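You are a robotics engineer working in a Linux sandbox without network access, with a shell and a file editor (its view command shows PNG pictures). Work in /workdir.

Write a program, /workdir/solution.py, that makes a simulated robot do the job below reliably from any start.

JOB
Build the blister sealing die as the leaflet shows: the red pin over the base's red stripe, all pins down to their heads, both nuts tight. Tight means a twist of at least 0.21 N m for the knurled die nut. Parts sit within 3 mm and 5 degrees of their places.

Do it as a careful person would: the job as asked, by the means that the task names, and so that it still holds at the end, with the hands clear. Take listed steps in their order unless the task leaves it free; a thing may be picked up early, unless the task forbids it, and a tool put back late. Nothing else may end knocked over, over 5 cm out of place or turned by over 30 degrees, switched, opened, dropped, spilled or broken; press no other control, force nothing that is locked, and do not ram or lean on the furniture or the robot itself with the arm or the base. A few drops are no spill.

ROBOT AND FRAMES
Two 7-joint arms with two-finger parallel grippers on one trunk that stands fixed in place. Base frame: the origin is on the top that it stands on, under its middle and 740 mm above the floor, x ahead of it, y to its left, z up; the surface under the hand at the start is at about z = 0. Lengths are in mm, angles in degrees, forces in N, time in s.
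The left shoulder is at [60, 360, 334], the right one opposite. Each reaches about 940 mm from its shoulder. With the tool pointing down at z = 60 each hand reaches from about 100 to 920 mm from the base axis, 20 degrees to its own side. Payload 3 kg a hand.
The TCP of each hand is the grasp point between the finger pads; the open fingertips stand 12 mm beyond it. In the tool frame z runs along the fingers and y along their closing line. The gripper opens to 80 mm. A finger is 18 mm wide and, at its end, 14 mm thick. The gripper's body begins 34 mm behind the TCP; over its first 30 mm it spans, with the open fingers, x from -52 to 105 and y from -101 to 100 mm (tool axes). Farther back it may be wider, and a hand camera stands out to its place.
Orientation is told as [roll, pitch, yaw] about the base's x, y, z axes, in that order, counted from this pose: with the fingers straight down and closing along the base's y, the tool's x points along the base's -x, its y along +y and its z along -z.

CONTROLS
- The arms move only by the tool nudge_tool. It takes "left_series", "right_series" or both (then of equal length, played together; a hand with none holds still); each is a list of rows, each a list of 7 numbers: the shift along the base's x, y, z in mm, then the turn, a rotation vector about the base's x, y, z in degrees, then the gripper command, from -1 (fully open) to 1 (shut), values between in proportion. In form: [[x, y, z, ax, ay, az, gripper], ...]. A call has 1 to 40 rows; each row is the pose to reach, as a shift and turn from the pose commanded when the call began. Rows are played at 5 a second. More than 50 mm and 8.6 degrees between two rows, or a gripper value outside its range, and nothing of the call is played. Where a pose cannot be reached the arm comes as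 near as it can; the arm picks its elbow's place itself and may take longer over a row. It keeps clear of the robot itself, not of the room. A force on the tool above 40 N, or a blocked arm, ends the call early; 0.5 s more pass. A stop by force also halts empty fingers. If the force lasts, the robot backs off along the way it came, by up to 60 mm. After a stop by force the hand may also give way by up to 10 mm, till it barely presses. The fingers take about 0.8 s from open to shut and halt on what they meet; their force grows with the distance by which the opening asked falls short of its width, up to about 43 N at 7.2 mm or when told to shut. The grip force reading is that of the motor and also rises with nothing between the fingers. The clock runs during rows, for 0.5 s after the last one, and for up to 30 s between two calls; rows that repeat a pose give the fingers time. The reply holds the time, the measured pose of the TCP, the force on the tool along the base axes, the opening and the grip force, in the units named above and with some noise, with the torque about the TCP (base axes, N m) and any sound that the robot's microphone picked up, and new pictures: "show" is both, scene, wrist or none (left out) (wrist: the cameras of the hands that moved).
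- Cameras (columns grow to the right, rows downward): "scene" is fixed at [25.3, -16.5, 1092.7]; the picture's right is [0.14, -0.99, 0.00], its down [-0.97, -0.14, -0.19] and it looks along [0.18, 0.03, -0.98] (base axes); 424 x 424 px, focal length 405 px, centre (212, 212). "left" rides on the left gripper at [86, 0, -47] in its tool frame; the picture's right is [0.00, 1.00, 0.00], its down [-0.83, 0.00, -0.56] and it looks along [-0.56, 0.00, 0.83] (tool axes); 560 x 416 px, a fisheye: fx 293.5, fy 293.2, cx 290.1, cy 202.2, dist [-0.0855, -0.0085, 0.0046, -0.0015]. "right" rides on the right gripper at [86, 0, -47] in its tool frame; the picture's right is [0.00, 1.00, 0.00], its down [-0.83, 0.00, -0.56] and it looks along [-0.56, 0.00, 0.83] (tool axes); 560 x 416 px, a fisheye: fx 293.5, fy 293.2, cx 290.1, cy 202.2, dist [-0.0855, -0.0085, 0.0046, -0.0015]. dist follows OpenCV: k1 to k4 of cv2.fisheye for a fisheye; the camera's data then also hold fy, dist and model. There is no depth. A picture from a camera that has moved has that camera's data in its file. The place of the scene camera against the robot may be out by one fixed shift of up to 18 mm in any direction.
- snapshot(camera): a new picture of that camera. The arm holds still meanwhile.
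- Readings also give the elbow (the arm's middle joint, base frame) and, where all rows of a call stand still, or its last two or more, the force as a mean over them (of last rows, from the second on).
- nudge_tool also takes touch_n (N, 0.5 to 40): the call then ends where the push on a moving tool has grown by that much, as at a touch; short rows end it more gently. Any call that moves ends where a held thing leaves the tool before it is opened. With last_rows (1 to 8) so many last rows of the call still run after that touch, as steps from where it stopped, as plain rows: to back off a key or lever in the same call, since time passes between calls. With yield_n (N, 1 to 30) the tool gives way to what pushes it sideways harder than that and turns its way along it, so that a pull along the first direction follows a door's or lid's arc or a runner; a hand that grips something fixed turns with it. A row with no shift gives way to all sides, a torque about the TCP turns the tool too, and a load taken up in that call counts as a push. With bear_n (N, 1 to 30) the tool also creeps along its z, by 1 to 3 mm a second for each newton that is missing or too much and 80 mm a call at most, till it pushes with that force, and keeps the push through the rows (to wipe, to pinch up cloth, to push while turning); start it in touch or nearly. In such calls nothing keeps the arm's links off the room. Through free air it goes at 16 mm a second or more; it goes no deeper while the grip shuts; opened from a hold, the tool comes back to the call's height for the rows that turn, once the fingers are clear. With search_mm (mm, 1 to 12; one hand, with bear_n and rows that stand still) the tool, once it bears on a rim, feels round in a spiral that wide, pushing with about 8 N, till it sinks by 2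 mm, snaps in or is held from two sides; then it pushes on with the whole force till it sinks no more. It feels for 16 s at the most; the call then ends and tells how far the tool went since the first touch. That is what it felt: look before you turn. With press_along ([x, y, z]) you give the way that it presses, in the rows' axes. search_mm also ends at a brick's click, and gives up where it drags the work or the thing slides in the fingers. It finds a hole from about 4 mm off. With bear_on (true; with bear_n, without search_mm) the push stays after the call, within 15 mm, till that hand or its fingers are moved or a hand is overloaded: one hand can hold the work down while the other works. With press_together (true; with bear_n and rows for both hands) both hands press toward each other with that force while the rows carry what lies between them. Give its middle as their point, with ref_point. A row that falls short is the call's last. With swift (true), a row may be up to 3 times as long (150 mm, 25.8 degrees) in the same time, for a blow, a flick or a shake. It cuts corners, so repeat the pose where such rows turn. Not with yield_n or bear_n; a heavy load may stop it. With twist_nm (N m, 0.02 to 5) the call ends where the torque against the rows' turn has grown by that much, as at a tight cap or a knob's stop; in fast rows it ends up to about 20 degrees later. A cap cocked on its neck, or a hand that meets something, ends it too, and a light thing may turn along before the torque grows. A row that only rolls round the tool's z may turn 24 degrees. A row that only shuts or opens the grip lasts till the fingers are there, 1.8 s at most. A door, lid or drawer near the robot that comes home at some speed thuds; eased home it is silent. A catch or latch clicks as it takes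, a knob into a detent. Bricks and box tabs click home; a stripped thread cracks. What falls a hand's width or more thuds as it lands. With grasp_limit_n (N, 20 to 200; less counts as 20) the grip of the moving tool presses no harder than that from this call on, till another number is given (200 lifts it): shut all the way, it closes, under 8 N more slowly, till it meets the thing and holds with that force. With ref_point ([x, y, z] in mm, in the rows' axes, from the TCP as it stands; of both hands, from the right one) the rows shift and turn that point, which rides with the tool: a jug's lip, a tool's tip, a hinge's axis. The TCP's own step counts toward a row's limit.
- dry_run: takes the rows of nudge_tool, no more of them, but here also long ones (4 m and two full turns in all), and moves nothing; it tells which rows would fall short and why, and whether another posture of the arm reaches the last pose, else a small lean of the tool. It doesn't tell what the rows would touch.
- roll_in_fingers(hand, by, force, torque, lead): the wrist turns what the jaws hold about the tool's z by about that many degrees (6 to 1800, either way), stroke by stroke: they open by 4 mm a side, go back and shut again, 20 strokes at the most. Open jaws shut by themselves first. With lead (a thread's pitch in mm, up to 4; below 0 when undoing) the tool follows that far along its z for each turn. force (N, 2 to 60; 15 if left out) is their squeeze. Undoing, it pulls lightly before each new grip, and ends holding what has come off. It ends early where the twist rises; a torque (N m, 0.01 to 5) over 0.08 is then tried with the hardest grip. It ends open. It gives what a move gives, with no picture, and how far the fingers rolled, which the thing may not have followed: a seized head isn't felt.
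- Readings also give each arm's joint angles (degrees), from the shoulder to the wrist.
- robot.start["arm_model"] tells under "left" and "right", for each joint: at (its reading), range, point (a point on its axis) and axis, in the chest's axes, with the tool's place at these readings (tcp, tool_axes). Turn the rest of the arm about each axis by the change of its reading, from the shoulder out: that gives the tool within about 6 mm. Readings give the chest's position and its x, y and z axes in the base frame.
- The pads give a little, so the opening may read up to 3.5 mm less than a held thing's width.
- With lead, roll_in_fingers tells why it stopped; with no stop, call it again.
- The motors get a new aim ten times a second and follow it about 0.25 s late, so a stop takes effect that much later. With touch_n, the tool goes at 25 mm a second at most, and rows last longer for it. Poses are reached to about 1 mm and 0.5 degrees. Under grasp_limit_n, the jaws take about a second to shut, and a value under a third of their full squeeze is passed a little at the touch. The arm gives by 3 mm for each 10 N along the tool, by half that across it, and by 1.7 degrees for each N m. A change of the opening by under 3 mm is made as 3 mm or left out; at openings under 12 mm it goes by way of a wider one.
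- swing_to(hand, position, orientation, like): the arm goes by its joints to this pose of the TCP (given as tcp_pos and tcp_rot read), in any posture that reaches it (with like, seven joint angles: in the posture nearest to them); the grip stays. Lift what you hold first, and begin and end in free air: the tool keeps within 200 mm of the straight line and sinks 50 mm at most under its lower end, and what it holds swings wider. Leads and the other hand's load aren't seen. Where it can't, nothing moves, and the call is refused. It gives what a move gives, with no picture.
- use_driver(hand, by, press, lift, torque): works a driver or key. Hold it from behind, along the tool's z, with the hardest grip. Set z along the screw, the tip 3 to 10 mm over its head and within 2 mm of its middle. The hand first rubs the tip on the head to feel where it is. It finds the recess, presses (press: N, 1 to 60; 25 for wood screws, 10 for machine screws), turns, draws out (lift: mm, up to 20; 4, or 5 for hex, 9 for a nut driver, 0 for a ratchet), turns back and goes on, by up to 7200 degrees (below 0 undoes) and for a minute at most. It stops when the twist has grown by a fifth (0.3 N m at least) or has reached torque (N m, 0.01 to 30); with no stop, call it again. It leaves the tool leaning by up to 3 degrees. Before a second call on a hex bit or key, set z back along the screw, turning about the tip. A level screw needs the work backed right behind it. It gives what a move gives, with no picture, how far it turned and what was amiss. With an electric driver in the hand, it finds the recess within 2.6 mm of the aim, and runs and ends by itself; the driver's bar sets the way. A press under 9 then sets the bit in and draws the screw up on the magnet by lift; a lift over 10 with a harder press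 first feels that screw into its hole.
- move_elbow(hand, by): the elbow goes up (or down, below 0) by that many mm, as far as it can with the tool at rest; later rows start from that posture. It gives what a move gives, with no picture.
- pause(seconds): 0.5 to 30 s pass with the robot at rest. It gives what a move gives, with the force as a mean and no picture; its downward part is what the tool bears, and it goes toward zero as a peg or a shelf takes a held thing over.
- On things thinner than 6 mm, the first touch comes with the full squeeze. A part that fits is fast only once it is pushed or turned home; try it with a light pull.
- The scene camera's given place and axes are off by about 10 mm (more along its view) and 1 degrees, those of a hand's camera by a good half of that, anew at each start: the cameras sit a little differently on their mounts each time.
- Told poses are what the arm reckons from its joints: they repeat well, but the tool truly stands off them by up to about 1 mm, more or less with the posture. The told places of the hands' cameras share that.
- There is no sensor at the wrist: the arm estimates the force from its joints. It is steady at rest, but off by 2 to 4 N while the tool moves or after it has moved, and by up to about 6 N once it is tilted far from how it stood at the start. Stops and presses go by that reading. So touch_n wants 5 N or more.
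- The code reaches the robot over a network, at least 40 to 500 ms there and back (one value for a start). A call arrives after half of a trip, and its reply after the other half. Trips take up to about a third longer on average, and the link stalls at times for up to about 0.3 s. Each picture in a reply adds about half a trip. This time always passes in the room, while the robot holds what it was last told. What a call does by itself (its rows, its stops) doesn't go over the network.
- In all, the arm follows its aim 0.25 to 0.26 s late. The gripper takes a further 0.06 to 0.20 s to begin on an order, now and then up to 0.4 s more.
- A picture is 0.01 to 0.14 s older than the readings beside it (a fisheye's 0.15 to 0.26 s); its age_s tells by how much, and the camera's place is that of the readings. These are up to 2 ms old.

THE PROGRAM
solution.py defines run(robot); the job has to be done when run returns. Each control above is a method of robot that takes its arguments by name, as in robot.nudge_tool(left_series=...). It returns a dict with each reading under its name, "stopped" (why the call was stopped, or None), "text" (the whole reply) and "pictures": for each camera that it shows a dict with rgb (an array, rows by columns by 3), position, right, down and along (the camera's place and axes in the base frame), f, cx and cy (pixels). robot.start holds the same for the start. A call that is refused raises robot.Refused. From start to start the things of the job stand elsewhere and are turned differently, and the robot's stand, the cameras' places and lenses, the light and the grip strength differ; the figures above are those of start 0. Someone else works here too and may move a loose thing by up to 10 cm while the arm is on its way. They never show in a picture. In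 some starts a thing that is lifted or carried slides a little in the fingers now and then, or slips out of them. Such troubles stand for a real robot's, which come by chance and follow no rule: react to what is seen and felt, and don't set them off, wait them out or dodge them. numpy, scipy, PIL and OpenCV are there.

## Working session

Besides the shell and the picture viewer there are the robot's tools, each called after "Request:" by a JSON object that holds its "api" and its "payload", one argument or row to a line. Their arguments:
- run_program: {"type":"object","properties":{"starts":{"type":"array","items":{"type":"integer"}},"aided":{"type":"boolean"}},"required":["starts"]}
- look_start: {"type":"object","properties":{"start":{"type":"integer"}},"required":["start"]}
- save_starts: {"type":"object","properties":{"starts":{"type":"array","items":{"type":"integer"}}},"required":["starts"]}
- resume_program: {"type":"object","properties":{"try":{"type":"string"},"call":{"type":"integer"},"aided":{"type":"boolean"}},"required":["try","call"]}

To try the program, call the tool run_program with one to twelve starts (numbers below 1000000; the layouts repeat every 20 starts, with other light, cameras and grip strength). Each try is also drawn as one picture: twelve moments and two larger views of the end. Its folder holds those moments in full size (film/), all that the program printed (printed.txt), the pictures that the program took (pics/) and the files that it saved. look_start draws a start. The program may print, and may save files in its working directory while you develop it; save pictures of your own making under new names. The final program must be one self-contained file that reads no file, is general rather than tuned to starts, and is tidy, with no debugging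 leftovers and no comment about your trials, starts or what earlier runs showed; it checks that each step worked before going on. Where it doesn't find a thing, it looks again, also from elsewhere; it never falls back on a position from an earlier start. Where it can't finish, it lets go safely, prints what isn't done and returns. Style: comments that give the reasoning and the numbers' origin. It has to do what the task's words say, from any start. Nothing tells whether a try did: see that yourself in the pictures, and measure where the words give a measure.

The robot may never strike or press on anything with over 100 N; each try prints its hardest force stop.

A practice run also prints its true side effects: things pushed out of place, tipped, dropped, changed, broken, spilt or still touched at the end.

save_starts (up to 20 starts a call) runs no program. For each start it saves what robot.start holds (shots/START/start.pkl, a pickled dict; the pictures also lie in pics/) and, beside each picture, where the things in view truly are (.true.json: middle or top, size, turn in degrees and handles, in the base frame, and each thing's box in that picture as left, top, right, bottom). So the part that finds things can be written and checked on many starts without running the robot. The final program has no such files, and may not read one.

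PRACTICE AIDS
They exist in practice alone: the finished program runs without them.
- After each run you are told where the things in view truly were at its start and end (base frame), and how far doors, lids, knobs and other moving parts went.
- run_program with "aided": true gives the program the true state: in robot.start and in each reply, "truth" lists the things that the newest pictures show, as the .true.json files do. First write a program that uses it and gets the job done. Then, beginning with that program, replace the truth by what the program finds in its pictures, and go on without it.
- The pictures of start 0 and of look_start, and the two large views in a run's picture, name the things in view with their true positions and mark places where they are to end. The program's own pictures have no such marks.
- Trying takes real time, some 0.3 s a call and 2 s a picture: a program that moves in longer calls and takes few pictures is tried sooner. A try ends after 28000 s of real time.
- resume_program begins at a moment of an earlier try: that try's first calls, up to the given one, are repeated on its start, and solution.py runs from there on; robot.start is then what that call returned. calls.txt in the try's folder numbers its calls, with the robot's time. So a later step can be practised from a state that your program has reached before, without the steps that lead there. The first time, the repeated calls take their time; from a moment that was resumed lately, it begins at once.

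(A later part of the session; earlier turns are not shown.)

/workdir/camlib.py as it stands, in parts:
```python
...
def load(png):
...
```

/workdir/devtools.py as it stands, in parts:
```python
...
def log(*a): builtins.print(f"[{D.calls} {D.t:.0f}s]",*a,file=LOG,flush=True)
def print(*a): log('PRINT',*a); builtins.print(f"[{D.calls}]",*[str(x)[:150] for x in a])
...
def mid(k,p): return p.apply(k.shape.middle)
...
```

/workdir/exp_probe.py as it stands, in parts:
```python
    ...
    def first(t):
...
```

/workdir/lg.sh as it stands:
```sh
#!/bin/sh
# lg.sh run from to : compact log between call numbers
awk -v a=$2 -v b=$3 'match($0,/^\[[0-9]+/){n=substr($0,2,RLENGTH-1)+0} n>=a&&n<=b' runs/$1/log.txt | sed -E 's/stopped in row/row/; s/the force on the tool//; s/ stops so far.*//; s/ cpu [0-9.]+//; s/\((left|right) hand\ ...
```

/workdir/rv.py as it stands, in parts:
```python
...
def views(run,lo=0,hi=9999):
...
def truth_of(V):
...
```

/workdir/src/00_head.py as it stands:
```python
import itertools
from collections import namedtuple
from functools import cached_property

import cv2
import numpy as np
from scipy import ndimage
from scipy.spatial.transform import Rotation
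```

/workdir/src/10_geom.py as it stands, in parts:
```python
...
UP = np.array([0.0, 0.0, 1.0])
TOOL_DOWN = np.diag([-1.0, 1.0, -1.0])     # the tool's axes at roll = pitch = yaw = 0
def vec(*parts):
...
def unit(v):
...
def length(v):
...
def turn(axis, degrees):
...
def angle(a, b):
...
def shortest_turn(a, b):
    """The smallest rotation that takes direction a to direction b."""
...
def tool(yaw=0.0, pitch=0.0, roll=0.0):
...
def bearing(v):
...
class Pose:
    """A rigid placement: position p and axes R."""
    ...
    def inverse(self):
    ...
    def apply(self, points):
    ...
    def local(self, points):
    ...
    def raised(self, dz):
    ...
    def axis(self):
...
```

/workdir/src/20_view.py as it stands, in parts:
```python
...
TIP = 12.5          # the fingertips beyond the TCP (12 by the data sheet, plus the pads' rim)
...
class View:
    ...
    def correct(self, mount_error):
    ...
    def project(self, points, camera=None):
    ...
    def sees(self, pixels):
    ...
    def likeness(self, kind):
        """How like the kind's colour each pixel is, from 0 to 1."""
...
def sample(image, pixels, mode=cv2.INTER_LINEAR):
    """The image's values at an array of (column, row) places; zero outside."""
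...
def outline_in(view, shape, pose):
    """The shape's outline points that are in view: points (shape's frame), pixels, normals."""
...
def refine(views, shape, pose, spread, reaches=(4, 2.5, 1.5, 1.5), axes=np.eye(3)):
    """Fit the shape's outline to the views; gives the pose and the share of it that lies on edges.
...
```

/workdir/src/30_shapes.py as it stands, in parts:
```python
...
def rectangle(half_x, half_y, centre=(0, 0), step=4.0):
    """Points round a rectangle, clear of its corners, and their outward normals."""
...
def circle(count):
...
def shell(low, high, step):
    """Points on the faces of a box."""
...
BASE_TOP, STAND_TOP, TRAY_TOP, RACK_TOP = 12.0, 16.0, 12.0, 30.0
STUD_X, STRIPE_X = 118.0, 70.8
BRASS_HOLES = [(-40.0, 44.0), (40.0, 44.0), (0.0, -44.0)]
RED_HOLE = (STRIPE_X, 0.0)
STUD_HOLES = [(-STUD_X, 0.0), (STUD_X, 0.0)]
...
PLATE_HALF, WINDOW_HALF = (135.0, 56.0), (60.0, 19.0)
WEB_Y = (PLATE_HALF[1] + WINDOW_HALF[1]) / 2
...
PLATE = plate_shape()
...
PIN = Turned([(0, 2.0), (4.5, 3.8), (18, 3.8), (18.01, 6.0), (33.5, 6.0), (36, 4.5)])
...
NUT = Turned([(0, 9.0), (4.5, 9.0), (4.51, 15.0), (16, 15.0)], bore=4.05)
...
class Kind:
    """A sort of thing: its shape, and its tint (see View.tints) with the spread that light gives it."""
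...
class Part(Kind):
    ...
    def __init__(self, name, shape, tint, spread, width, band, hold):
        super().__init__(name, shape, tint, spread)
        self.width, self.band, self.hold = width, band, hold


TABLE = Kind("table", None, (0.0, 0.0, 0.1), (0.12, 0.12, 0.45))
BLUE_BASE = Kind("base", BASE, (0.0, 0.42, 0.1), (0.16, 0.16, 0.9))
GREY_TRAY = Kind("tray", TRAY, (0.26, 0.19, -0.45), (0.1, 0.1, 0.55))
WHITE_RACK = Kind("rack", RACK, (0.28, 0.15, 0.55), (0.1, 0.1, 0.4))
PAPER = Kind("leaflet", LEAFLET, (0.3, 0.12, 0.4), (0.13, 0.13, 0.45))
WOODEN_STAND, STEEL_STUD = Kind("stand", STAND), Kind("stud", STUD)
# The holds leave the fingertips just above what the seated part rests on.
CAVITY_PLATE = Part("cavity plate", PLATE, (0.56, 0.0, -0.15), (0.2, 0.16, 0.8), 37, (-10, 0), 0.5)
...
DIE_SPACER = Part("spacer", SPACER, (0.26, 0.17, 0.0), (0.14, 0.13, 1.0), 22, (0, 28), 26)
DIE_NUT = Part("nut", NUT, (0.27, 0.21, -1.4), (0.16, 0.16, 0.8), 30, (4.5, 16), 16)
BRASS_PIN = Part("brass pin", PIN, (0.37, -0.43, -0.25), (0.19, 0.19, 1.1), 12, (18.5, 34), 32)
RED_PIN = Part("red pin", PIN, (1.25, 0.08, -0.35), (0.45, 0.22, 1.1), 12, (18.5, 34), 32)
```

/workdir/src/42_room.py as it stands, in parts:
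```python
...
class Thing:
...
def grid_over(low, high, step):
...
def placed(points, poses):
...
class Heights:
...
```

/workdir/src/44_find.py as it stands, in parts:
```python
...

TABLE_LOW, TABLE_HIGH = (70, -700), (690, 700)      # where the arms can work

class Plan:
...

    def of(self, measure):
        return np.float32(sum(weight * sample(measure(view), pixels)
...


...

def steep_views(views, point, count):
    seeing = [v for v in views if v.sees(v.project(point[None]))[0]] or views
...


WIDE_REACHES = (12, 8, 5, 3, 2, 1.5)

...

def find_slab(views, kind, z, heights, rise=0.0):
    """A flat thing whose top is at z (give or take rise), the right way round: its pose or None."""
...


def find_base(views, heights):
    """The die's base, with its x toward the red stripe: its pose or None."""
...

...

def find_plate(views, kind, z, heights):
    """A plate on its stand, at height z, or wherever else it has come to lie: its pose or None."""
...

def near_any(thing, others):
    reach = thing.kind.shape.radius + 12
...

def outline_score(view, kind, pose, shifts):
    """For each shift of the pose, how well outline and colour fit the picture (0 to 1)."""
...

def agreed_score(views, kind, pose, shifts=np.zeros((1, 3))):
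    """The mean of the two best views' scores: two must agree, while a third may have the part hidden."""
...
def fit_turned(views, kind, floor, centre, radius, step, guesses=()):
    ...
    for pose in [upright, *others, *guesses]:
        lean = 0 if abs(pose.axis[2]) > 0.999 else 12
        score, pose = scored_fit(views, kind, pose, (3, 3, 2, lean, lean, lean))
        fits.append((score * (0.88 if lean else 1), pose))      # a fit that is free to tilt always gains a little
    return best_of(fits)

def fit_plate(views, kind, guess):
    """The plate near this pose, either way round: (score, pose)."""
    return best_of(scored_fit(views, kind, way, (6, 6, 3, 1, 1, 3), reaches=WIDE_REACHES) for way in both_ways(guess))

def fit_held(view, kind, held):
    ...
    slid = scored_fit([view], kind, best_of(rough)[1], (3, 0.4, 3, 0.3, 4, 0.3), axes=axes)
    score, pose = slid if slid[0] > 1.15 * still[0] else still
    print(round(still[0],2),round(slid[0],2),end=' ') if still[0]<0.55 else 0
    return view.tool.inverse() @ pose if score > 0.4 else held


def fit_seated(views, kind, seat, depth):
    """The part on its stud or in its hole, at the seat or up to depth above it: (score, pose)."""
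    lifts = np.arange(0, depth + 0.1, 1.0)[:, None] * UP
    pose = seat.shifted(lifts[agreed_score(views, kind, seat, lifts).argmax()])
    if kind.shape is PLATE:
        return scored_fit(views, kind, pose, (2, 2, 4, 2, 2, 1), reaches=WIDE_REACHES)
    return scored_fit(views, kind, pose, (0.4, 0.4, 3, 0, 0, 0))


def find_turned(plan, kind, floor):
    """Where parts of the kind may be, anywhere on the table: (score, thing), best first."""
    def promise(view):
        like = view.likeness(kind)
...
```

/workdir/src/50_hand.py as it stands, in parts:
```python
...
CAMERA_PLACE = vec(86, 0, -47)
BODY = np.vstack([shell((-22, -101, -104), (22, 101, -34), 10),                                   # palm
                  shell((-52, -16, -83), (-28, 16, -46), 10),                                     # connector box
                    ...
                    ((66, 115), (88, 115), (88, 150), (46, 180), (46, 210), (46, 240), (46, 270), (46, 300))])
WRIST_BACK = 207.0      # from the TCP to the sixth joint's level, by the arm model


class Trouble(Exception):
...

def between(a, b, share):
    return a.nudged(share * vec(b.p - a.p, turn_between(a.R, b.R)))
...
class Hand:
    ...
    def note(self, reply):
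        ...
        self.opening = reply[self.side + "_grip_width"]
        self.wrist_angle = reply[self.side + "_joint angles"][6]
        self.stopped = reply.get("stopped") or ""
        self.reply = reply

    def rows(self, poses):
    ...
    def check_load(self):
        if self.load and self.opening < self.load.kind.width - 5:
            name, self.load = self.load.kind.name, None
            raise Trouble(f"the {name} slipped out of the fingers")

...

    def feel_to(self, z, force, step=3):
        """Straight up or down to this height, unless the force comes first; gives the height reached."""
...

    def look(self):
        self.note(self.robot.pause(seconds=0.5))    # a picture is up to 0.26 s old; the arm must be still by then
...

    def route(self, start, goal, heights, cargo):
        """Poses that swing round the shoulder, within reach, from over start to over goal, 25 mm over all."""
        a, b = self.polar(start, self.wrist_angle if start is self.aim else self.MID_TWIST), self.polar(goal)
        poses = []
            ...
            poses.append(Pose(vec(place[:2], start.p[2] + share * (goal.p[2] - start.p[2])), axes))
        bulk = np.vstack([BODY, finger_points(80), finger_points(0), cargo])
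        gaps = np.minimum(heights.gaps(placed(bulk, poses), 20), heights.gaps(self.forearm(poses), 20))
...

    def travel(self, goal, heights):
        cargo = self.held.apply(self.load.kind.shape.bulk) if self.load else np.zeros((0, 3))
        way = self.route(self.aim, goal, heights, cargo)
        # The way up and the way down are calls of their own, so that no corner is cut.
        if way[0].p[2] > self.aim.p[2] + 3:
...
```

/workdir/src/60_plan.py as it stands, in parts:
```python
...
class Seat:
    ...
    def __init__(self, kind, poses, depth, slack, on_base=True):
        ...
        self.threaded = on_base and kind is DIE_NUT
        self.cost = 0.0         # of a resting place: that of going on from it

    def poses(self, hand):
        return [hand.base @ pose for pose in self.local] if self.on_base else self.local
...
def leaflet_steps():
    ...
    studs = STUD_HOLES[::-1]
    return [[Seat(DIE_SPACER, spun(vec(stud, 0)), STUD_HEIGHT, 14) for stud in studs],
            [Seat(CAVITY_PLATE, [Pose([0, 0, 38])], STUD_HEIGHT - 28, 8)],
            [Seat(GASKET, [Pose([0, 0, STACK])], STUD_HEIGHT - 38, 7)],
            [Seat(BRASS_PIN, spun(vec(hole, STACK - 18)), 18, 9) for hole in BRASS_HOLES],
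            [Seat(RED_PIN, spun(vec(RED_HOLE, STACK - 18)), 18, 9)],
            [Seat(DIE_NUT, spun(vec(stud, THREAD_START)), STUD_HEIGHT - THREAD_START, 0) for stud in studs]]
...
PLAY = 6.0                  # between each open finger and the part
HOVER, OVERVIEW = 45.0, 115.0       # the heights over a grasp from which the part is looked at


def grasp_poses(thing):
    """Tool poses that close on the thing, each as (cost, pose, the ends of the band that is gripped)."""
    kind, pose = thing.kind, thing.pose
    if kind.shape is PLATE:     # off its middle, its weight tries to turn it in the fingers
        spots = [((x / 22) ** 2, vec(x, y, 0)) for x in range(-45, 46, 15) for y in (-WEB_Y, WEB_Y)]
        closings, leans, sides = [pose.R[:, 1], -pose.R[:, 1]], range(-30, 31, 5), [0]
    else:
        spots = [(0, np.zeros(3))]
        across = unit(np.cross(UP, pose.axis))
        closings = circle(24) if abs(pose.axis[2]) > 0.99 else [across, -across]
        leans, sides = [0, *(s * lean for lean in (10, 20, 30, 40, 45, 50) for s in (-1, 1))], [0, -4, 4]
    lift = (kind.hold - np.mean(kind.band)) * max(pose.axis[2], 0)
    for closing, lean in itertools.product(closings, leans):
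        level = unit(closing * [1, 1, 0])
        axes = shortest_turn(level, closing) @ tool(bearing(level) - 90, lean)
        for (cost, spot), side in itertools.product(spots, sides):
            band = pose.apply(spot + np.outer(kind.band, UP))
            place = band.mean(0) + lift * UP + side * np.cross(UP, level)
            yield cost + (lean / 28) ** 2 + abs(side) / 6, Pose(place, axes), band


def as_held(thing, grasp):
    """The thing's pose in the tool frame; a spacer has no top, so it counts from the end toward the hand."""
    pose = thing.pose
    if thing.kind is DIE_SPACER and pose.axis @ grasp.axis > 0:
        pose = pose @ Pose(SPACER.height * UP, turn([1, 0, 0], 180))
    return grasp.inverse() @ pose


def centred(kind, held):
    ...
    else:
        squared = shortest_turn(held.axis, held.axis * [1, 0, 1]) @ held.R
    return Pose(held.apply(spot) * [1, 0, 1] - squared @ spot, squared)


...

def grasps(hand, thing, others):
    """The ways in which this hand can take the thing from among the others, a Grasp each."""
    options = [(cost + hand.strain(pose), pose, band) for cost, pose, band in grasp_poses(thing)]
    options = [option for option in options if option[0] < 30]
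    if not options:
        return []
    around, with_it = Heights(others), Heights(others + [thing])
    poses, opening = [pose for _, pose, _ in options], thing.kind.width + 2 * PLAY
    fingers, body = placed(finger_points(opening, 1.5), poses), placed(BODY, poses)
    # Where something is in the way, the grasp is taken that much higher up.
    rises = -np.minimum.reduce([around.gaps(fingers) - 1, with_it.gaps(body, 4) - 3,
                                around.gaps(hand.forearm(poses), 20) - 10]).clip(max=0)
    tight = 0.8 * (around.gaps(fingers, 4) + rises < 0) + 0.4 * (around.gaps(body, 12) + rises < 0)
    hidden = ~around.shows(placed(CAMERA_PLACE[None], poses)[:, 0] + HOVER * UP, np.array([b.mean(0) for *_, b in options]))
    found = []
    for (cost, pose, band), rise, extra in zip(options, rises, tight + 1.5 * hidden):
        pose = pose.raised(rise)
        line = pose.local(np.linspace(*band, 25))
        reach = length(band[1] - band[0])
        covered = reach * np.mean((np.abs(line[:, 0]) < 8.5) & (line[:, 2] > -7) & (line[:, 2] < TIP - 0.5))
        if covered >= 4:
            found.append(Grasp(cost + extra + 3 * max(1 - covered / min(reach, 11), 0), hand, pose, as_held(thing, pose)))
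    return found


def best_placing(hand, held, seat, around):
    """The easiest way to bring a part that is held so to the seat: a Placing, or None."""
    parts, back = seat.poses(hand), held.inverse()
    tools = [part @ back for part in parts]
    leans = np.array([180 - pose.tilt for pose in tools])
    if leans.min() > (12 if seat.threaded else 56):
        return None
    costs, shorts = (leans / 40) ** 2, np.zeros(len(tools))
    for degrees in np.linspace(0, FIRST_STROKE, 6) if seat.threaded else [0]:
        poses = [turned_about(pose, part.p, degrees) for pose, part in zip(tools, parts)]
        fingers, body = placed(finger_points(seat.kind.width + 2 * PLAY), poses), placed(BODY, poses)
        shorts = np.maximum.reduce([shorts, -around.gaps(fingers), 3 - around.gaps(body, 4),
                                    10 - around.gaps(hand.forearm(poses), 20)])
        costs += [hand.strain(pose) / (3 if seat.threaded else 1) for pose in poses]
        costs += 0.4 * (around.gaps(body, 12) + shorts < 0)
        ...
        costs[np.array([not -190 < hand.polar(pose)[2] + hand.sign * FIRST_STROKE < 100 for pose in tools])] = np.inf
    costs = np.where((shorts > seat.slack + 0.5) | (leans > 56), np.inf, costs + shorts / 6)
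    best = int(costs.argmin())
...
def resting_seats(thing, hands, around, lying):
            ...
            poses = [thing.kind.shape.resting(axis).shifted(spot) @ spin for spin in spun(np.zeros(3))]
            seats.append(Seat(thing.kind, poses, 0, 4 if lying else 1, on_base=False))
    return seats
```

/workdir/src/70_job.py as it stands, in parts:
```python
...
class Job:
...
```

```bash
cd /workdir && python3 - <<'E'
s=open('src/44_find.py').read()
s=s.replace('''    score, pose = slid if slid[0] > 1.15 * still[0] else still
    print(round(still[0],2),round(slid[0],2),end=' ') if still[0]<0.55 else 0
    return view.tool.inverse() @ pose if score > 0.4 else held
''','''    if slid[0] > max(1.15 * still[0], 0.4):
        return view.tool.inverse() @ slid[1]
    # Without a slide, the picture and the reckoning from the grasp are about equally good.
    return between(held, view.tool.inverse() @ still[1], 0.5) if still[0] > 0.4 else held
''')
a=s.index('def fit_seated'); b=s.index('def find_turned')
s=s[:a]+'''def fit_seated(views, kind, seat, depth):
    """The part on its stud or in its hole, at the seat or up to depth above it: (score, pose)."""
    x, y, z = np.meshgrid(*2 * [np.arange(-1.6, 1.7, 0.8)], np.arange(-1, depth + 0.1))     # the fits have play
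    shifts = np.column_stack([x.ravel(), y.ravel(), z.ravel()])
    scores = agreed_score(views, kind, seat, shifts) * np.where(shifts[:, 2] > 1, 0.85, 1)
    pose = seat.shifted(shifts[scores.argmax()])
    if kind.shape is PLATE:
        return scored_fit(views, kind, pose, (2, 2, 4, 2, 2, 1), reaches=WIDE_REACHES)
    return scored_fit(views, kind, pose, (0.5, 0.5, 1.5, 1, 1, 0))


'''+s[b:]
open('src/44_find.py','w').write(s)
s=open('src/30_shapes.py').read()
s=s.replace("RED_HOLE = (STRIPE_X, 0.0)","RED_HOLE = (72.0, 0.0)")
open('src/30_shapes.py','w').write(s)
E
cat > tse.py <<'E'
# offline test of fit_seated on every group of die views
from rv import *
from collections import defaultdict
R=defaultdict(list)
for run in sys.argv[1:]:
    txt=open(f'runs/{run}/log.txt').read(); V=views(run)
    cal=re.findall(r'\[(\d+) \d+s\] calibrate mount .* base \[(.*?)\] tilt .* yaw ([-\d.]+)',txt); B={}
    for c,p,y in cal: B[[v for v in V if v.meta['call']<=int(c)][-1].meta['hand']]=Pose(vec([float(x) for x in p.split()]),turn(UP,float(y)))
    mount={v.meta['hand']:v.meta['mount'] for v in V}
    groups=sorted({(int(c),int(n)) for c,n in re.findall(r'\[(\d+) \d+s\] fit_seated .*? n=(\d)',txt)}|{(int(c[0]),5) for c in cal})
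    for c,n in groups:
        S=[v for v in V if v.meta['call']<=c][-n:]; T=truth_of(S); h=S[-1].meta['hand']
        for v in S: v.correct(mount[h])
        gasket=any('gasket' in t['name'] and t['centre'][2]>45 for t in T); plate=any('cavity' in t['name'] and t['centre'][2]>40 for t in T)
        for seat in sum(leaflet_steps(),[]):
            k=seat.kind
            if (k is DIE_SPACER and plate) or (k is CAVITY_PLATE and gasket) or (k.shape in(PIN,NUT) and not gasket): continue
            home=(B[h]@seat.local[0]).raised(STACK-THREAD_START if seat.threaded else 0); mid=home.apply(k.shape.middle+(k.band[0]/2*UP if k.shape is PLATE else 0))
            if n==1 and k.shape is not PLATE and length((S[0].tool.p-mid)[:2])>20: continue
            nm={'brass pin':'brass','red pin':'red stop'}.get(k.name,k.name.split()[0])
            t=[t for t in T if nm in t['name'] and length((vec(t['centre'])-mid)[:2])<4]
            s,p=fit_seated(S,k,home,13 if seat.threaded else seat.depth)
            R[k.name,n,bool(t)].append((s,p.p[2]-home.p[2]-(t[0]['centre'][2]-mid[2] if t else 0),p.tilt,run[9:],c))
        for v in S: v.correct(mount[h]); v._likeness=None,None; v.__dict__.pop('tints',None)
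for key in sorted(R):
    X=R[key]; s=np.array([x[0] for x in X]); e=np.array([x[1] for x in X]); w=X[s.argmin() if key[2] else s.argmax()]
    print(key,len(X),'score',np.percentile(s,[0,10,50,100]),w[3:],*(('dz',np.percentile(e,[0,10,50,90,100]).round(1),X[np.abs(e).argmax()][3:],'tilt',round(max(x[2] for x in X),1)) if key[2] else ()))
E
time python3 tse.py 015_start{1,2,3,5,6,8,9,11,12,16,17,19}; python3 th.py 015_start{1,2,3,5,6,8,9,11,12,16,17,19} | tail -1
```

```text
('brass pin', 1, False) 3 score [0.06 0.07 0.07 0.29] ('8', 276)
('brass pin', 1, True) 27 score [0.34 0.38 0.45 0.5 ] ('11', 229) dz [-0.1  0.4  1.5  2.4  2.9] ('16', 328) tilt 0.8
('brass pin', 5, False) 8 score [0.09 0.1  0.12 0.22] ('8', 292)
('brass pin', 5, True) 25 score [0.46 0.48 0.54 0.69] ('1', 421) dz [-0.8 -0.3  0.1  1.3  1.8] ('5', 436) tilt 1.3
('cavity plate', 1, False) 23 score [0.04 0.05 0.09 0.17] ('16', 112)
('cavity plate', 1, True) 11 score [0.68 0.7  0.74 0.76] ('17', 146) dz [-0.6 -0.3  0.2  0.7  1. ] ('3', 178) tilt 0.4
('cavity plate', 5, False) 25 score [0.08 0.09 0.1  0.12] ('6', 38)
('gasket', 1, False) 34 score [0.05 0.07 0.12 0.41] ('6', 143)
('gasket', 1, True) 106 score [0.36 0.6  0.69 0.94] ('12', 608) dz [-2.7 -1.1  0.3  1.3  1.8] ('9', 364) tilt 1.2
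('gasket', 5, False) 25 score [0.07 0.08 0.1  0.11] ('5', 57)
('gasket', 5, True) 11 score [0.64 0.66 0.67 0.9 ] ('16', 470) dz [-0.6 -0.5  0.4  1.4  1.5] ('1', 421) tilt 0.3
('nut', 1, True) 59 score [0.43 0.52 0.86 0.91] ('17', 416) dz [-2.2 -1.2  0.2  0.9  1.3] ('5', 323) tilt 1.2
('nut', 5, False) 8 score [0.05 0.05 0.07 0.08] ('12', 377)
('nut', 5, True) 14 score [0.75 0.76 0.83 0.86] ('3', 473) dz [-0.4 -0.1  0.7  1.7  2. ] ('5', 436) tilt 0.5
('red pin', 1, True) 8 score [0.56 0.56 0.58 0.63] ('3', 329) dz [-1.5 -0.8  1.1  2.4  3.2] ('16', 357) tilt 0.7
('red pin', 5, False) 3 score [0.11 0.11 0.11 0.12] ('12', 377)
('red pin', 5, True) 8 score [0.69 0.7  0.76 0.8 ] ('1', 421) dz [-0.4 -0.3  0.5  1.2  2.1] ('5', 436) tilt 1.3
('spacer', 1, True) 23 score [0.46 0.46 0.53 0.69] ('2', 84) dz [-0.   0.3  1.2  1.9  2.2] ('5', 112) tilt 0.5
('spacer', 5, False) 48 score [0.08 0.09 0.12 0.19] ('1', 38)
('spacer', 5, True) 2 score [0.6  0.61 0.64 0.67] ('12', 129) dz [0.4 0.4 0.5 0.5 0.6] ('12', 129) tilt 0.3
102 [0.57 0.77 2.02 0.61 0.73 1.83] [0.36 0.46 0.88 0.4  0.38 0.96]
real	0m33.508s
user	0m42.816s
sys	0m0.804s
```

```bash
cd /workdir && for s in 1 2 3 5 6 8 9 11 12 16 17 19; do grep -E "search_mm|touch_n': 25|\] lower " runs/015_start$s/log.txt | sed -E "s/.*search_mm.*/SEARCH/; s/.*touch_n': 25.*/PUSH/; s/.*lower ([a-z]+) [a-z ]*ok=([A-Za-z]+) over seat \[(.*)\].*/\1:\2[\3]/; s/ +/ /g; s/\[ /[/; s/:True//" | tr '\n' ' '; echo " <- $s"; done
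```

```text
spacer[0.6 -0.3 0.9] spacer[0.6 -0.3 0.3] SEARCH cavity[0.5 -1.2 0.7] gasket[0.2 0.1 1.3] brass[0.6 0.5 -1.8] brass[0.7 -0.7 -1.1] brass[0.5 -0.1 -0.3] red[0.2 -0.3 0.9] nut[1.5 -0.4 0.1] nut[1.1 -0.3 1.1]  <- 1
spacer[0.7 0.2 0.4] spacer[0.3 0.1 0.8] cavity[1.1 -0. 0.3]  <- 2
SEARCH spacer[-0.1 -0.3 0.5] spacer[-0.1 0. 0.3] PUSH cavity[0.9 0.2 5.3] gasket[0.6 0.1 0.2] brass[0.1 0.2 -1. ] brass[0.8 0.6 -0.9] brass[0.1 0.4 -1. ] SEARCH red[-1.1 -1.3 -0.6] nut[-2.2 -1. -0.1] SEARCH nut[-0.6 -0.5 -0.3]  <- 3
spacer[0.2 -0.2 0.3] spacer[0.2 -0.5 0.6] cavity[-0.2 0.2 0.2] gasket[0. -0.6 1.5] brass[-0.2 -0. -1.6] brass[0.5 0.2 -1.5] brass[-0.2 0.7 -1.2] PUSH red[0.3 -1.1 1.3] nut[0.1 -0.8 -0.6] SEARCH nut[0.2 -2.1 -0.5]  <- 5
spacer[0.2 -0.2 0.7] spacer[0. -0.3 0.6] cavity[0.2 -0.3 0.5] gasket[-0.1 -0.1 0.9] brass[0.3 0. -0.3] brass[0.6 0.3 -0.9] brass[-0.2 0.3 0.6] red[-0.1 -0.4 0.6] nut[2.6 -1.3 0.1] nut[1.3 -0.8 -0.5]  <- 6
spacer[0.4 -0.5 0.3] spacer[0.6 -0.2 0.3] cavity[0.6 -0.4 0.6] gasket[0.3 -0.6 0.4] brass[0.7 0.2 -1.4] brass[0.7 0.1 -1. ]  <- 8
spacer[0.3 -0.3 0.2] spacer[-0.1 0.2 0.3] cavity[0.3 -0.2 -0.1] SEARCH gasket[-0.4 1.6 -0.1] brass[0.3 -0.1 -1.3] brass[-0. -0.4 -1. ] brass[-0.4 -0.3 -0.6] red[0.1 -0.4 0.6] nut[0.2 -1.5 -1.2] nut[0.2 -0.9 -1.8]  <- 9
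spacer[0.6 -0.4 0.2] spacer[-0.2 -0.8 1. ] cavity[0.2 -0.3 0.7] gasket[0.1 0.3 1.8] brass[-0.1 -0.2 -1.2] brass[0.5 0. -0.7]  <- 11
spacer[0.7 -1.2 0.7] SEARCH spacer[1.8 -1.3 0.6] brass[0.2 0.5 -1.7] SEARCH cavity[0.5 -1.3 3.5] PUSH gasket[-0.6 0.3 1.9] SEARCH gasket[1.3 -2.3 0.3] brass[-0.6 0.2 2.5] PUSH brass[-0.4 -0.2 0.6] brass[0.1 -0.6 0.3] brass[0.3 -0.1 0.9] brass[-0.3 -0.1 5.6] red[-0.1 0.2 0.7] SEARCH red[-1.3 -4.2 1.4]  <- 12
spacer[0.6 -0.4 0.7] spacer[0.5 -0.3 0.3] SEARCH cavity[0.2 0.9 -0.3] gasket[0.2 0.1 1.9] brass[0.8 -0.1 -0.7] brass[0.5 -0.2 -0.9] brass[0.1 -0.2 -0.5] red[0.5 -0. 0.9] nut[2.5 -1.1 -1.1] nut[1.3 -0.1 -1.1]  <- 16
spacer[0.7 0.1 0.4] spacer[0.1 0.3 0.2] cavity[-0.1 0.4 0.6] gasket[0.3 -0.5 -0.5] brass[0.6 -0.3 -0.8] brass[0.6 -0.8 -1.1] brass[0.2 -0.8 -0.5] red[0.4 -0.7 0.5] nut[3.2 -0.3 -1.2] nut[0.9 -0.7 -0.5]  <- 17
spacer[0.8 -0.4 0.6]  <- 19
```

```bash
cd /workdir && ./lg.sh 015_start8 236 276 190 | grep -v "^ " | grep -v dry
```

```text
[236] l 19 [292.1 -169.1 113. ] [-0.3 -9.7 -105.4] F [0.8 -2.7 0.7] w 11.3 
[237] l 1 [292.4 -169.3 107.8] [-0.3 -9.7 -105.3] F [-0.2 -3. 0.5] w 11.3 
[239] fit_held brass pin 0.84 change [-0.3 0. -0.3] 0.6deg; world [292.3 -169.3 76.1] tilt 0.4 yaw -30.1 truth [293. -169. 93.] tilt 1 yaw 37.0 ERR [-0.6 -0.2 1.1]
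[240] l 1 [292.6 -169.5 99.7] [-0.4 -9.2 -105.3] F [1.8 -1.9 1.7] w 11.3 
[241] l 2 [292.6 -169.2 92.6] [-0.4 -9.2 -105.4] F [1.3 0. 0.8] w 11.3 
[242] l 7 {'touch_n': 6} [293.2 -169. 80.2] [-0.3 -9.2 -105.3] F [2.5 -2.7 1.8] w 11.3 
[243] l 4 {'touch_n': 8} [293.4 -169.2 68.5] [-0.4 -9.2 -105.3] F [3.5 -1.8 4.3] w 11.3 
[243] lower brass pin ok=True over seat [0.7 0.2 -1.4]
[244] l 1 [292.9 -169.3 68.4] [-0.4 -9.2 -105.3] F [3.2 -2. 4.5] w 24.0 
[245] l 3 [292.2 -169.2 87.5] [-0.3 -9.2 -105.3] F [0.4 -2.8 0.1] w 24.3 
[246] l 1 [292.1 -169. 112.6] [-0.3 -9.2 -105.3] F [1.3 -1.4 1.4] w 24.3 
[248] fit_seated brass pin n=1 0.46 off [0.2 -0.1 0.4] tilt 0.0 truth [293. -169. 55.] tilt 0 yaw 36.0 ERR [-0.2 -0.3 1.3]
[249] plan brass pin at [420.4 216.9 1.5] tilt 0.0 yaw 0.0 -> left cost 0.0+0.0 grasp [420.4 216.9 33.5] rpy [0. 0. -60.] place [204.5 -129.2 69.9] rpy [0. 0. -120.] short 0.0 
[250] l 17 [419.9 217. 148.1] [-0.1 0.2 -60.5] F [0.4 -1.8 1. ] w 24.3 
[253] l 3 [419.7 216.3 77.6] [-0.1 0.3 -60.2] F [1.9 -1.2 0.7] w 24.3 
[255] fit_turned brass pin 0.76 [421.1 217.6 1.7] tilt 0.0 yaw 0.0 truth [422. 217. 18.] tilt 0 yaw -113.0 ERR [-0.9 0.6 1.7]
[256] plan brass pin at [421.1 217.6 1.7] tilt 0.0 yaw 0.0 -> left cost -0.6+0.0 grasp [421.1 217.6 33.7] rpy [0. 0. -60.] place [204.5 -129.2 69.9] rpy [0. 0. -120.] short 0.0 
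[257] l 1 [420.9 218.5 79.1] [-0.1 0.3 -60.2] F [1.1 -1.9 -0.6] w 24.3 
[258] l 1 [420.7 217.3 65.7] [-0.1 0.3 -60.2] F [-0.1 -2.4 0.2] w 24.3 
[259] l 8 {'touch_n': 7} [421. 217.6 33.5] [-0.1 0.3 -60.2] F [0.7 -3.3 0.4] w 24.3 
[260] l 1 [421. 217.5 33.5] [-0.1 0.3 -60.2] F [0.7 -3.4 0.4] w 11.3 
[261] l 3 [420.9 217.7 53. ] [-0.1 0.3 -60.2] F [2.1 0.1 1.2] w 11.3 
[262] l 2 [421. 217.8 97. ] [-0.1 0.3 -60.2] F [2. -1.8 -0.7] w 11.3 
[263] l 20 [223.5 -117.1 112.6] [-0.2 0.6 -117.3] F [-0.3 -1.3 1.5] w 11.3 
[264] l 1 [205.2 -129.2 112. ] [-0.3 0.5 -120.4] F [1. -1.9 2. ] w 11.3 
[265] l 1 [204.5 -128.7 107.4] [-0.3 0.5 -120.4] F [1.2 -1.7 1.5] w 11.3 
[267] fit_held brass pin 0.77 change [-0.9 -0.1 -0.4] 1.3deg; world [203.7 -129.2 76.1] tilt 1.1 yaw -60.2 truth [204. -130. 92.] tilt 0 yaw -173.0 ERR [-0. 1. 2.]
[268] l 1 [205.3 -128.8 98.4] [-0.2 1.9 -120.4] F [0. -0.2 -0.4] w 11.3 
[269] l 2 [204.6 -129. 92.3] [-0.1 1.9 -120.5] F [1.2 -0.8 0.2] w 11.3 
[270] l 7 {'touch_n': 6} [205.1 -129.4 79.2] [-0.1 1.9 -120.4] F [2.9 -2.3 2.7] w 11.3 
[271] l 4 {'touch_n': 8} [205.3 -129.2 68.3] [0. 2. -120.5] F [2.5 -1.9 3.6] w 11.3 
[271] lower brass pin ok=True over seat [0.7 0.1 -1. ]
[272] l 1 [204.7 -129.5 70.2] [0. 1.9 -120.4] F [1.4 -1.1 2.2] w 21.3 STOP row 1 passed its limit at 54 N (the readings are 
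[273] l 3 [205. -129.7 89.5] [0. 1.9 -120.4] F [0. -1.8 0.9] w 24.3 
[274] l 1 [204.5 -129.6 115.3] [0. 1.9 -120.4] F [1.8 -2.2 1.5] w 24.3 
[276] fit_seated brass pin n=1 0.24 off [-0.1 -0.1 17.8] tilt 0.0 truth [202. -134. 65.] tilt 26 yaw -179.0 ERR [2.5 4.6 8.7]
```

```bash
cd /workdir && cp -r src src_015 && python3 - <<'E'
# ---------------------------------------------------------------- finding
s=open('src/44_find.py').read()
def rep(old,new,cnt=1):
    global s
    assert s.count(old)>=1,old
    s=s.replace(old,new) if cnt==0 else s.replace(old,new,cnt)
def cut(a,b,new):
    global s
    i=s.index(a); j=s.index(b,i) if b else len(s); s=s[:i]+new+s[j:]
cut('TABLE_LOW, TABLE_HIGH','    def of(self','''WORK_LOW, WORK_HIGH = (-30, -750), (720, 700)       # where the arms can work


def vantage(view, points):
    """How good the view is for these points: the nearer and the steeper, the better."""
    sight = view.camera.p - points
    distance = np.linalg.norm(sight, axis=-1)
    return (sight[..., 2] / distance) ** 2 * 300 / distance


def best_views(views, point, count):
    seeing = [view for view in views if view.sees(view.project(point[None]))[0]] or views
    return sorted(seeing, key=lambda view: -vantage(view, point))[:count]


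class Plan:
    """The level plane at height z, pieced together from pictures: each place mostly from its best view."""

    STEP = 4.0

    def __init__(self, views, z, heights, draped=False):
        x, y = grid_over(WORK_LOW, WORK_HIGH, self.STEP)
        self.views, self.points = views, np.dstack([x, y, z + 0 * x])
        if draped:
            self.points[..., 2] = np.clip(heights.under(self.points) + 8, z, 70)
        self.pixels = [np.float32(view.project(self.points)) for view in views]
        weights = np.float32([view.sees(pixels) * heights.shows(view.camera.p, self.points)
                              * vantage(view, self.points) ** 4 for view, pixels in zip(views, self.pixels)])
        self.weights = weights / (weights.sum(0) + 1e-7)

''')
cut('def steep_views','WIDE_REACHES =','')
rep('steep_views','best_views',0)
cut('def find_slab','def find_base','''def find_slab(views, kind, z, heights):
    """A flat thing whose top is at z: its pose or None."""
    score, pose = rough_slabs(views, kind, z, heights, kind.shape.half, range(-180, 0, 3))[0]
    fits = [refine(best_views(views, pose.p, 3), kind.shape, way, (10, 10, 0, 0, 0, 3), WIDE_REACHES)
            for way in both_ways(pose)]
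    pose, quality = max(fits, key=lambda fit: fit[1])
    return pose if score > 0.4 else None


''')
cut('def find_plate','def near_any','''def find_plate(views, kind, heights):
    """A plate on its stand, or wherever and however tilted it has come to lie: its pose or None."""
    _, rough = rough_slabs(views, kind, STAND_TOP - kind.band[0], heights, PLATE.half, range(-180, 0, 3))[0]
    views = best_views(views, rough.p, 4)
    score, pose = fit_plate(views, kind, rough)
    if score < 0.7:
        x, y, z = np.meshgrid(*2 * [np.arange(-30, 31, 6)], np.arange(5, 70, 12) - rough.p[2])
        shifts, guesses = np.column_stack([x.ravel(), y.ravel(), z.ravel()]), []
        for angles in itertools.product(range(-40, 41, 10), range(-24, 25, 8), (-6, 0, 6)):
            tilted = rough @ Pose(np.zeros(3), Rotation.from_euler("xyz", angles, degrees=True).as_matrix())
            scores = sum(face_score(view, kind, tilted, shifts) for view in views)
            guesses.append((scores.max(), tilted.shifted(shifts[scores.argmax()])))
        guesses.sort(key=lambda guess: -guess[0])
        score, pose = best_of([(score, pose)] + [fit_plate(views, kind, guess) for _, guess in guesses[:6]])
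    return pose if score > 0.35 else None


''')
cut('def outline_score','def agreed_score','''def project_shifted(view, places, shifts):
    """The places' pixels for each of these small shifts."""
    start = view.project(places)
    slopes = np.array([view.project(places + step) - start for step in np.eye(3)])
    return np.float32(start) + np.tensordot(np.float32(shifts), np.float32(slopes), 1)


def colour_share(view, kind, places, shifts):
    """For each shift of the places, how much of the kind's colour the picture has there."""
    pixels = project_shifted(view, places, shifts)
    seen = view.sees(pixels)
    return (sample(view.likeness(kind), pixels) * seen).sum(1) / np.maximum(seen.sum(1), 1)


def face_score(view, kind, pose, shifts):
    """For each shift of a plate, how well its colour fills its face and ends at its rims."""
    inside, outside = (np.vstack([rectangle(*np.add(PLATE_HALF, off), step=25)[0],
                                  rectangle(*np.subtract(WINDOW_HALF, off), step=25)[0]]) for off in (-6, 8))
    return colour_share(view, kind, pose.apply(inside), shifts) - colour_share(view, kind, pose.apply(outside), shifts)


def outline_score(view, kind, pose, shifts):
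    """For each shift of the pose, how well outline and colour fit the picture (0 to 1)."""
    points, _, normals = outline_in(view, kind.shape, pose)
    if len(points) < 20:
        return np.zeros(len(shifts))
    doubled = np.column_stack([normals[:, 0] ** 2 - normals[:, 1] ** 2, 2 * normals[:, 0] * normals[:, 1]])
    edges = sample(view.edges, project_shifted(view, pose.apply(points), shifts))
    edge = edges.reshape(len(shifts), -1) @ np.float32(doubled).ravel() / len(points)
    return np.maximum(edge, 0) * (0.2 + 0.8 * colour_share(view, kind, pose.apply(kind.shape.skin), shifts))


''')
rep('''        lean = 0 if abs(pose.axis[2]) > 0.999 else 12
        score, pose = scored_fit(views, kind, pose, (3, 3, 2, lean, lean, lean))
        fits.append((score * (0.88 if lean else 1), pose))      # a fit that is free to tilt always gains a little
''','''        spread = (3, 3, 0.7, 0, 0, 0) if abs(pose.axis[2]) > 0.999 else (3, 3, 2, 12, 12, 12)
        score, pose = scored_fit(views, kind, pose, spread)
        fits.append((score * (1 if pose.tilt < 0.1 else 0.88), pose))       # upright is by far the likeliest
''')
rep("scored_fit(views, kind, way, (6, 6, 3, 1, 1, 3), reaches=WIDE_REACHES) for way in both_ways(guess))",
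    "scored_fit(views, kind, way, (8, 8, 5, 3, 3, 3), reaches=WIDE_REACHES) for way in both_ways(guess))")
cut('def find_turned',None,'''def find_turned(plan, kind, floor, searched):
    """Where parts of the kind may be, within the plan's searched cells: (score, thing), best first."""
    def promise(view):
        like, radius = view.likeness(kind), kind.shape.radius * view.focal[0] / view.camera.p[2]
        spot, around = (cv2.GaussianBlur(like, (0, 0), size * radius) for size in (0.6, 2.7))
        return view.roundness * (spot - 0.6 * around)

    level = plan.of(promise) * searched
    peaks = np.argwhere((level == ndimage.maximum_filter(level, 7)) & (level > 0.004))
    found = []
    for i, j in sorted(peaks, key=lambda p: -level[tuple(p)])[:12]:
        centre = plan.points[i, j]
        seeing = [v for v in plan.views if floor.shows(v.camera.p, vec(centre[:2], floor.under(centre) + 20))]
        score, pose = fit_turned(best_views(seeing or plan.views, centre, 3), kind, floor, centre, 18, 2.0)
        found.append((score, Thing(kind, pose)))
    kept = []
    for score, thing in sorted(found, key=lambda f: -f[0]):
        if score > 0.22 and not near_any(thing, [other for _, other in kept]):
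            kept.append((score, thing))
    return kept


''')
open('src/44_find.py','w').write(s)

s=open('src/30_shapes.py').read()
rep('TABLE = Kind("table", None, (0.0, 0.0, 0.1), (0.12, 0.12, 0.45))\n','')
rep('12, (18.5, 34), 32)','12, (18.5, 34), 33.5)',0)
rep('''        self.width, self.band, self.hold = width, band, hold
''','''        self.width, self.band, self.hold = width, band, hold

    def span(self, held):
        """Its size between the jaws when held so; a turned part that is hemmed in may be taken by its ends."""
        return self.shape.height if end_on(held) else self.width


def end_on(held):
    return abs(held.axis[1]) > 0.9
''')
open('src/30_shapes.py','w').write(s)

# ---------------------------------------------------------------- hand
s=open('src/50_hand.py').read()
cut('BODY = np.vstack','def between','''HEAD = np.vstack([shell((-22, -101, -104), (22, 101, -34), 10),                                   # palm
                  shell((-52, -16, -83), (-28, 16, -46), 10),                                     # connector box
                  Pose([95, 0, -66], turn([0, 1, 0], 45)).apply(shell([-12] * 3, [12] * 3, 8)),   # camera
                  shell((30, -13, -80), (80, 13, -72), 10)]                                       # its bracket
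                 + [circle(28) * 46 - back * UP for back in range(120, 301, 30)])                 # the last link
# That link bulges on one side, which depends on the posture; so it counts as bulging all round.
BODY = np.vstack([HEAD] + [circle(52) * r - back * UP for r, back in ((66, 115), (88, 115), (88, 150))])
WRIST_BACK = 207.0      # from the TCP to the sixth joint's level, by the arm model
# The camera's pole and the arms' feet: place and the radius that the robot keeps clear, as dry runs show.
COLUMNS = [((0, 0), 34), ((60, 360), 100), ((60, -360), 100)]


def on_columns(points):
    return np.any([np.hypot(points[..., 0] - x, points[..., 1] - y) < radius for (x, y), radius in COLUMNS], 0)


def crowded(poses):
    """At which of these poses the hand would meet the robot itself."""
    return on_columns(placed(HEAD[::3], poses)).any(1)


class Trouble(Exception):
    """A step went wrong in a way that a fresh look, first of all at this place, and another try may mend."""

    def __init__(self, text, place=None):
        super().__init__(text)
        self.place = place


class Stuck(Trouble):
    """A part can't be got at where it lies."""


''')
rep('''        self.wrist_angle = reply[self.side + "_joint angles"][6]
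        self.stopped = reply.get("stopped") or ""
        self.reply = reply
''','''        self.joints = reply[self.side + "_joint angles"]
        self.stopped = reply.get("stopped") or ""
''')
rep('self.wrist_angle if','self.joints[6] if')
rep('''self.opening < self.load.kind.width - 5:
            name, self.load = self.load.kind.name, None
            raise Trouble(f"the {name} slipped out of the fingers")''','''self.opening < self.load.kind.span(self.held) - 5:
            name, self.load = self.load.kind.name, None
            raise Trouble(f"the {name} slipped out of the fingers", self.pose.p)''')
cut('    def feel_to','    def look','''    def feel(self, shift, force, step):
        """Shift the tool so, unless the force comes first; gives how much of the way is left."""
        start, way = self.aim, unit(shift)
        self.move(start.shifted(shift), step=step, touch_n=force)
        gone = (self.pose.p - start.p) @ way
        if "row's line" in self.stopped:
            self.aim = start.shifted(gone * way)
        return length(shift) - gone

    def feel_to(self, z, force, step):
        """Straight up or down to this height, unless the force comes first; gives the height reached."""
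        self.feel((z - self.aim.p[2]) * UP, force, step)
        return self.pose.p[2]

    def prepare(self, width):
        """Have the jaws go to this opening during the next move."""
        self.grip = float(np.clip(1 - width / 40, -1, 1))

    def set_opening(self, width, squeeze=200):
        self.prepare(width)
        self.play([self.aim], grasp_limit_n=squeeze)

    def unwind(self):
        """Bring the elbow back over the line from shoulder to hand, from where the arm has the most ways open."""
        heading = -self.sign * self.polar(self.pose)[0]
        with contextlib.suppress(self.robot.Refused):
            rot = Rotation.from_matrix(self.aim.R @ TOOL_DOWN).as_euler("xyz", degrees=True)
            self.note(self.robot.swing_to(hand=self.side, position=self.aim.p.tolist(), orientation=rot.tolist(),
                                          like=[heading, -30, 0, 135, 0, 75, heading]))
            self.aim = self.pose

''')
rep('''    def travel(self, goal, heights):
        cargo = self.held.apply(self.load.kind.shape.bulk) if self.load else np.zeros((0, 3))
        way = self.route(self.aim, goal, heights, cargo)
''','''    def clear_of(self, heights, pose):
        return self.route(pose, pose, heights)[-1]

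    def overview(self, grasp, heights):
        """The pose for a first look at a grasp; drawn in, since a raised arm reaches less far past the other."""
        heading, radius = self.polar(grasp)[:2]
        return self.clear_of(heights, grasp.shifted(OVERVIEW * UP + np.clip(600 - radius, -70, 0) * turn(UP, heading)[:, 0]))

    def travel(self, goal, heights):
        way = self.route(self.aim, goal, heights, self.held.apply(self.load.kind.shape.bulk) if self.load else ())
''')
rep("def route(self, start, goal, heights, cargo):","def route(self, start, goal, heights, cargo=()):")
rep("finger_points(0), cargo])","finger_points(0), *cargo])")
rep("WRIST_BACK = 207.0      # from the TCP to the sixth joint's level, by the arm model\n","WRIST_BACK = 207.0      # from the TCP to the sixth joint's level, by the arm model\nHOVER, OVERVIEW = 45.0, 115.0       # the heights over a grasp from which the part is looked at\n")
open('src/50_hand.py','w').write(s)
s=open('src/00_head.py').read()
rep('import itertools','import contextlib\nimport itertools')
open('src/00_head.py','w').write(s)

# ---------------------------------------------------------------- planner
s=open('src/60_plan.py').read()
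rep('HOVER, OVERVIEW = 45.0, 115.0       # the heights over a grasp from which the part is looked at\n','')
rep('''        self.cost = 0.0         # of a resting place: that of going on from it
''','''        self.cost = 0.0         # of a resting place: that of going on from it
        self.leeway = 0.0       # and the tilt from which the part still settles there
''')
rep("STUD_HEIGHT, 14) for stud","STUD_HEIGHT, 40) for stud")
rep("18, 9) for hole","18, 8) for hole"); rep("18, 9)],","18, 8)],")
cut('def grasp_poses','def as_held','''def grasp_poses(thing):
    """Tool poses that close on the thing, each as (cost, pose, the ends of the band that is gripped)."""
    kind, pose = thing.kind, thing.pose
    leans, sides = [0, *(s * lean for lean in (10, 20, 30, 40, 45, 50) for s in (-1, 1))], [0, -4, 4]
    if kind.shape is PLATE:     # off its middle, its weight tries to turn it in the fingers
        holds = [((x / 22) ** 2, s * pose.R[:, 1], vec(x, y, 0) + np.outer(kind.band, UP))
                 for x in range(-45, 46, 15) for y in (-WEB_Y, WEB_Y) for s in (-1, 1)]
        leans, sides = range(-30, 31, 5), [0]
    elif abs(pose.axis[2]) > 0.99:
        holds = [(0, closing, np.outer(kind.band, UP)) for closing in circle(24)]
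    else:
        holds = [(0, s * unit(np.cross(UP, pose.axis)), np.outer(kind.band, UP)) for s in (-1, 1)]
        holds += [(1, s * pose.axis, np.outer((0, kind.shape.height), UP)) for s in (-1, 1) if abs(pose.axis[2]) < 0.25]
        sides += [-7, 7]
    lift = (kind.hold - np.mean(kind.band)) * max(pose.axis[2], 0)
    for (cost, closing, ends), lean in itertools.product(holds, leans):
        level, band = unit(closing * [1, 1, 0]), pose.apply(ends)
        axes = shortest_turn(level, closing) @ tool(bearing(level) - 90, lean)
        for side in sides:
            place = band.mean(0) + lift * along_pads(axes) + side * np.cross(UP, level)
            yield cost + (lean / 28) ** 2 + abs(side) / 6, Pose(place, axes), band


def along_pads(axes):
    """The direction nearest to straight up in which open fingers slide past what is between them."""
    return unit(UP - axes[2, 1] * axes[:, 1])


''')
rep('''    else:
        squared = shortest_turn(held.axis, held.axis * [1, 0, 1]) @ held.R
''','''    elif end_on(held):
        spot, squared = kind.shape.middle, shortest_turn(held.axis, held.axis * [0, 1, 0]) @ held.R
    else:
        squared = shortest_turn(held.axis, held.axis * [1, 0, 1]) @ held.R
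''')
cut('def grasps(','def best_placing','''def grasps(hand, thing, others):
    """The ways in which this hand can take the thing from among the others, a Grasp each."""
    options = [(cost + hand.strain(pose), pose, band) for cost, pose, band in grasp_poses(thing)]
    options = [option for option in options if option[0] < 30]
    if not options:
        return []
    around, with_it = Heights(others), Heights(others + [thing])
    poses = [pose for _, pose, _ in options]
    spans = [thing.kind.span(as_held(thing, pose)) for pose in poses]
    opened = {span: finger_points(span + 2 * PLAY, 1.5) for span in set(spans)}
    fingers, body = placed([opened[span] for span in spans], poses), placed(BODY, poses)
    # Where something is in the way, the grasp is taken that much higher up. A plate on the table needs all its height.
    rises = -np.minimum.reduce([around.gaps(fingers) - (0 if thing.kind.shape is PLATE else 1),
                                with_it.gaps(body, 4) - 3, around.gaps(hand.forearm(poses), 20) - 10]).clip(max=0)
    tight = 0.8 * (around.gaps(fingers, 4) + rises < -1e-3) + 0.4 * (around.gaps(body, 12) + rises < 0)
    hidden = ~around.shows(placed(CAMERA_PLACE[None], poses)[:, 0] + HOVER * UP, np.array([b.mean(0) for *_, b in options]))
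    found = []
    for (cost, pose, band), rise, extra, barred in zip(options, rises, tight + 1.5 * hidden, crowded(poses)):
        pose = pose.raised(rise)
        line = pose.local(np.linspace(*band, 25))
        reach = length(band[1] - band[0])
        covered = reach * np.mean((np.abs(line[:, 0]) < 8.5) & (line[:, 2] > -7) & (line[:, 2] < TIP - 0.5))
        if covered >= min(4, 0.6 * reach) and not barred:
            found.append(Grasp(cost + extra + 3 * max(1 - covered / min(reach, 11), 0), hand, pose, as_held(thing, pose)))
    return found


def eased(part, held, seat):
    """The part's pose at a resting place, tipped within the leeway so that the hand leans by less."""
    down, shape = (part @ held.inverse()).axis, seat.kind.shape
    tip = np.clip(angle(down, -UP) - 25, 0, seat.leeway)
    if not tip:
        return part
    middle = part.apply(shape.middle)
    part = Pose(middle, turn(np.cross(down, -UP), tip)) @ part.shifted(-middle)
    return part.raised(-part.apply(shape.bulk)[:, 2].min())


''')
rep("    parts, back = seat.poses(hand), held.inverse()\n","    parts, back = [eased(part, held, seat) for part in seat.poses(hand)], held.inverse()\n")
rep("finger_points(seat.kind.width + 2 * PLAY), poses)","finger_points(seat.kind.span(held) + 2 * PLAY), poses)")
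rep("np.where((shorts > seat.slack + 0.5) | (leans > 56), np.inf","np.where((shorts > seat.slack + 0.5) | (leans > 56) | crowded(tools), np.inf")
rep('''            seats.append(Seat(thing.kind, poses, 0, 4 if lying else 1, on_base=False))
''','''            tippy = thing.kind.shape is PIN and not lying       # a pin stands on its tip only if set down truly
            seats.append(Seat(thing.kind, poses, 0, 1 if tippy else 4, on_base=False))
            seats[-1].leeway = 0 if tippy else 12
''')
open('src/60_plan.py','w').write(s)
E
grep -n "key = " src/60_plan.py
```

```text
166:            key = grasp.hand, seat, *np.rint(grasp.held.p), *np.rint(20 * axes.ravel())
```

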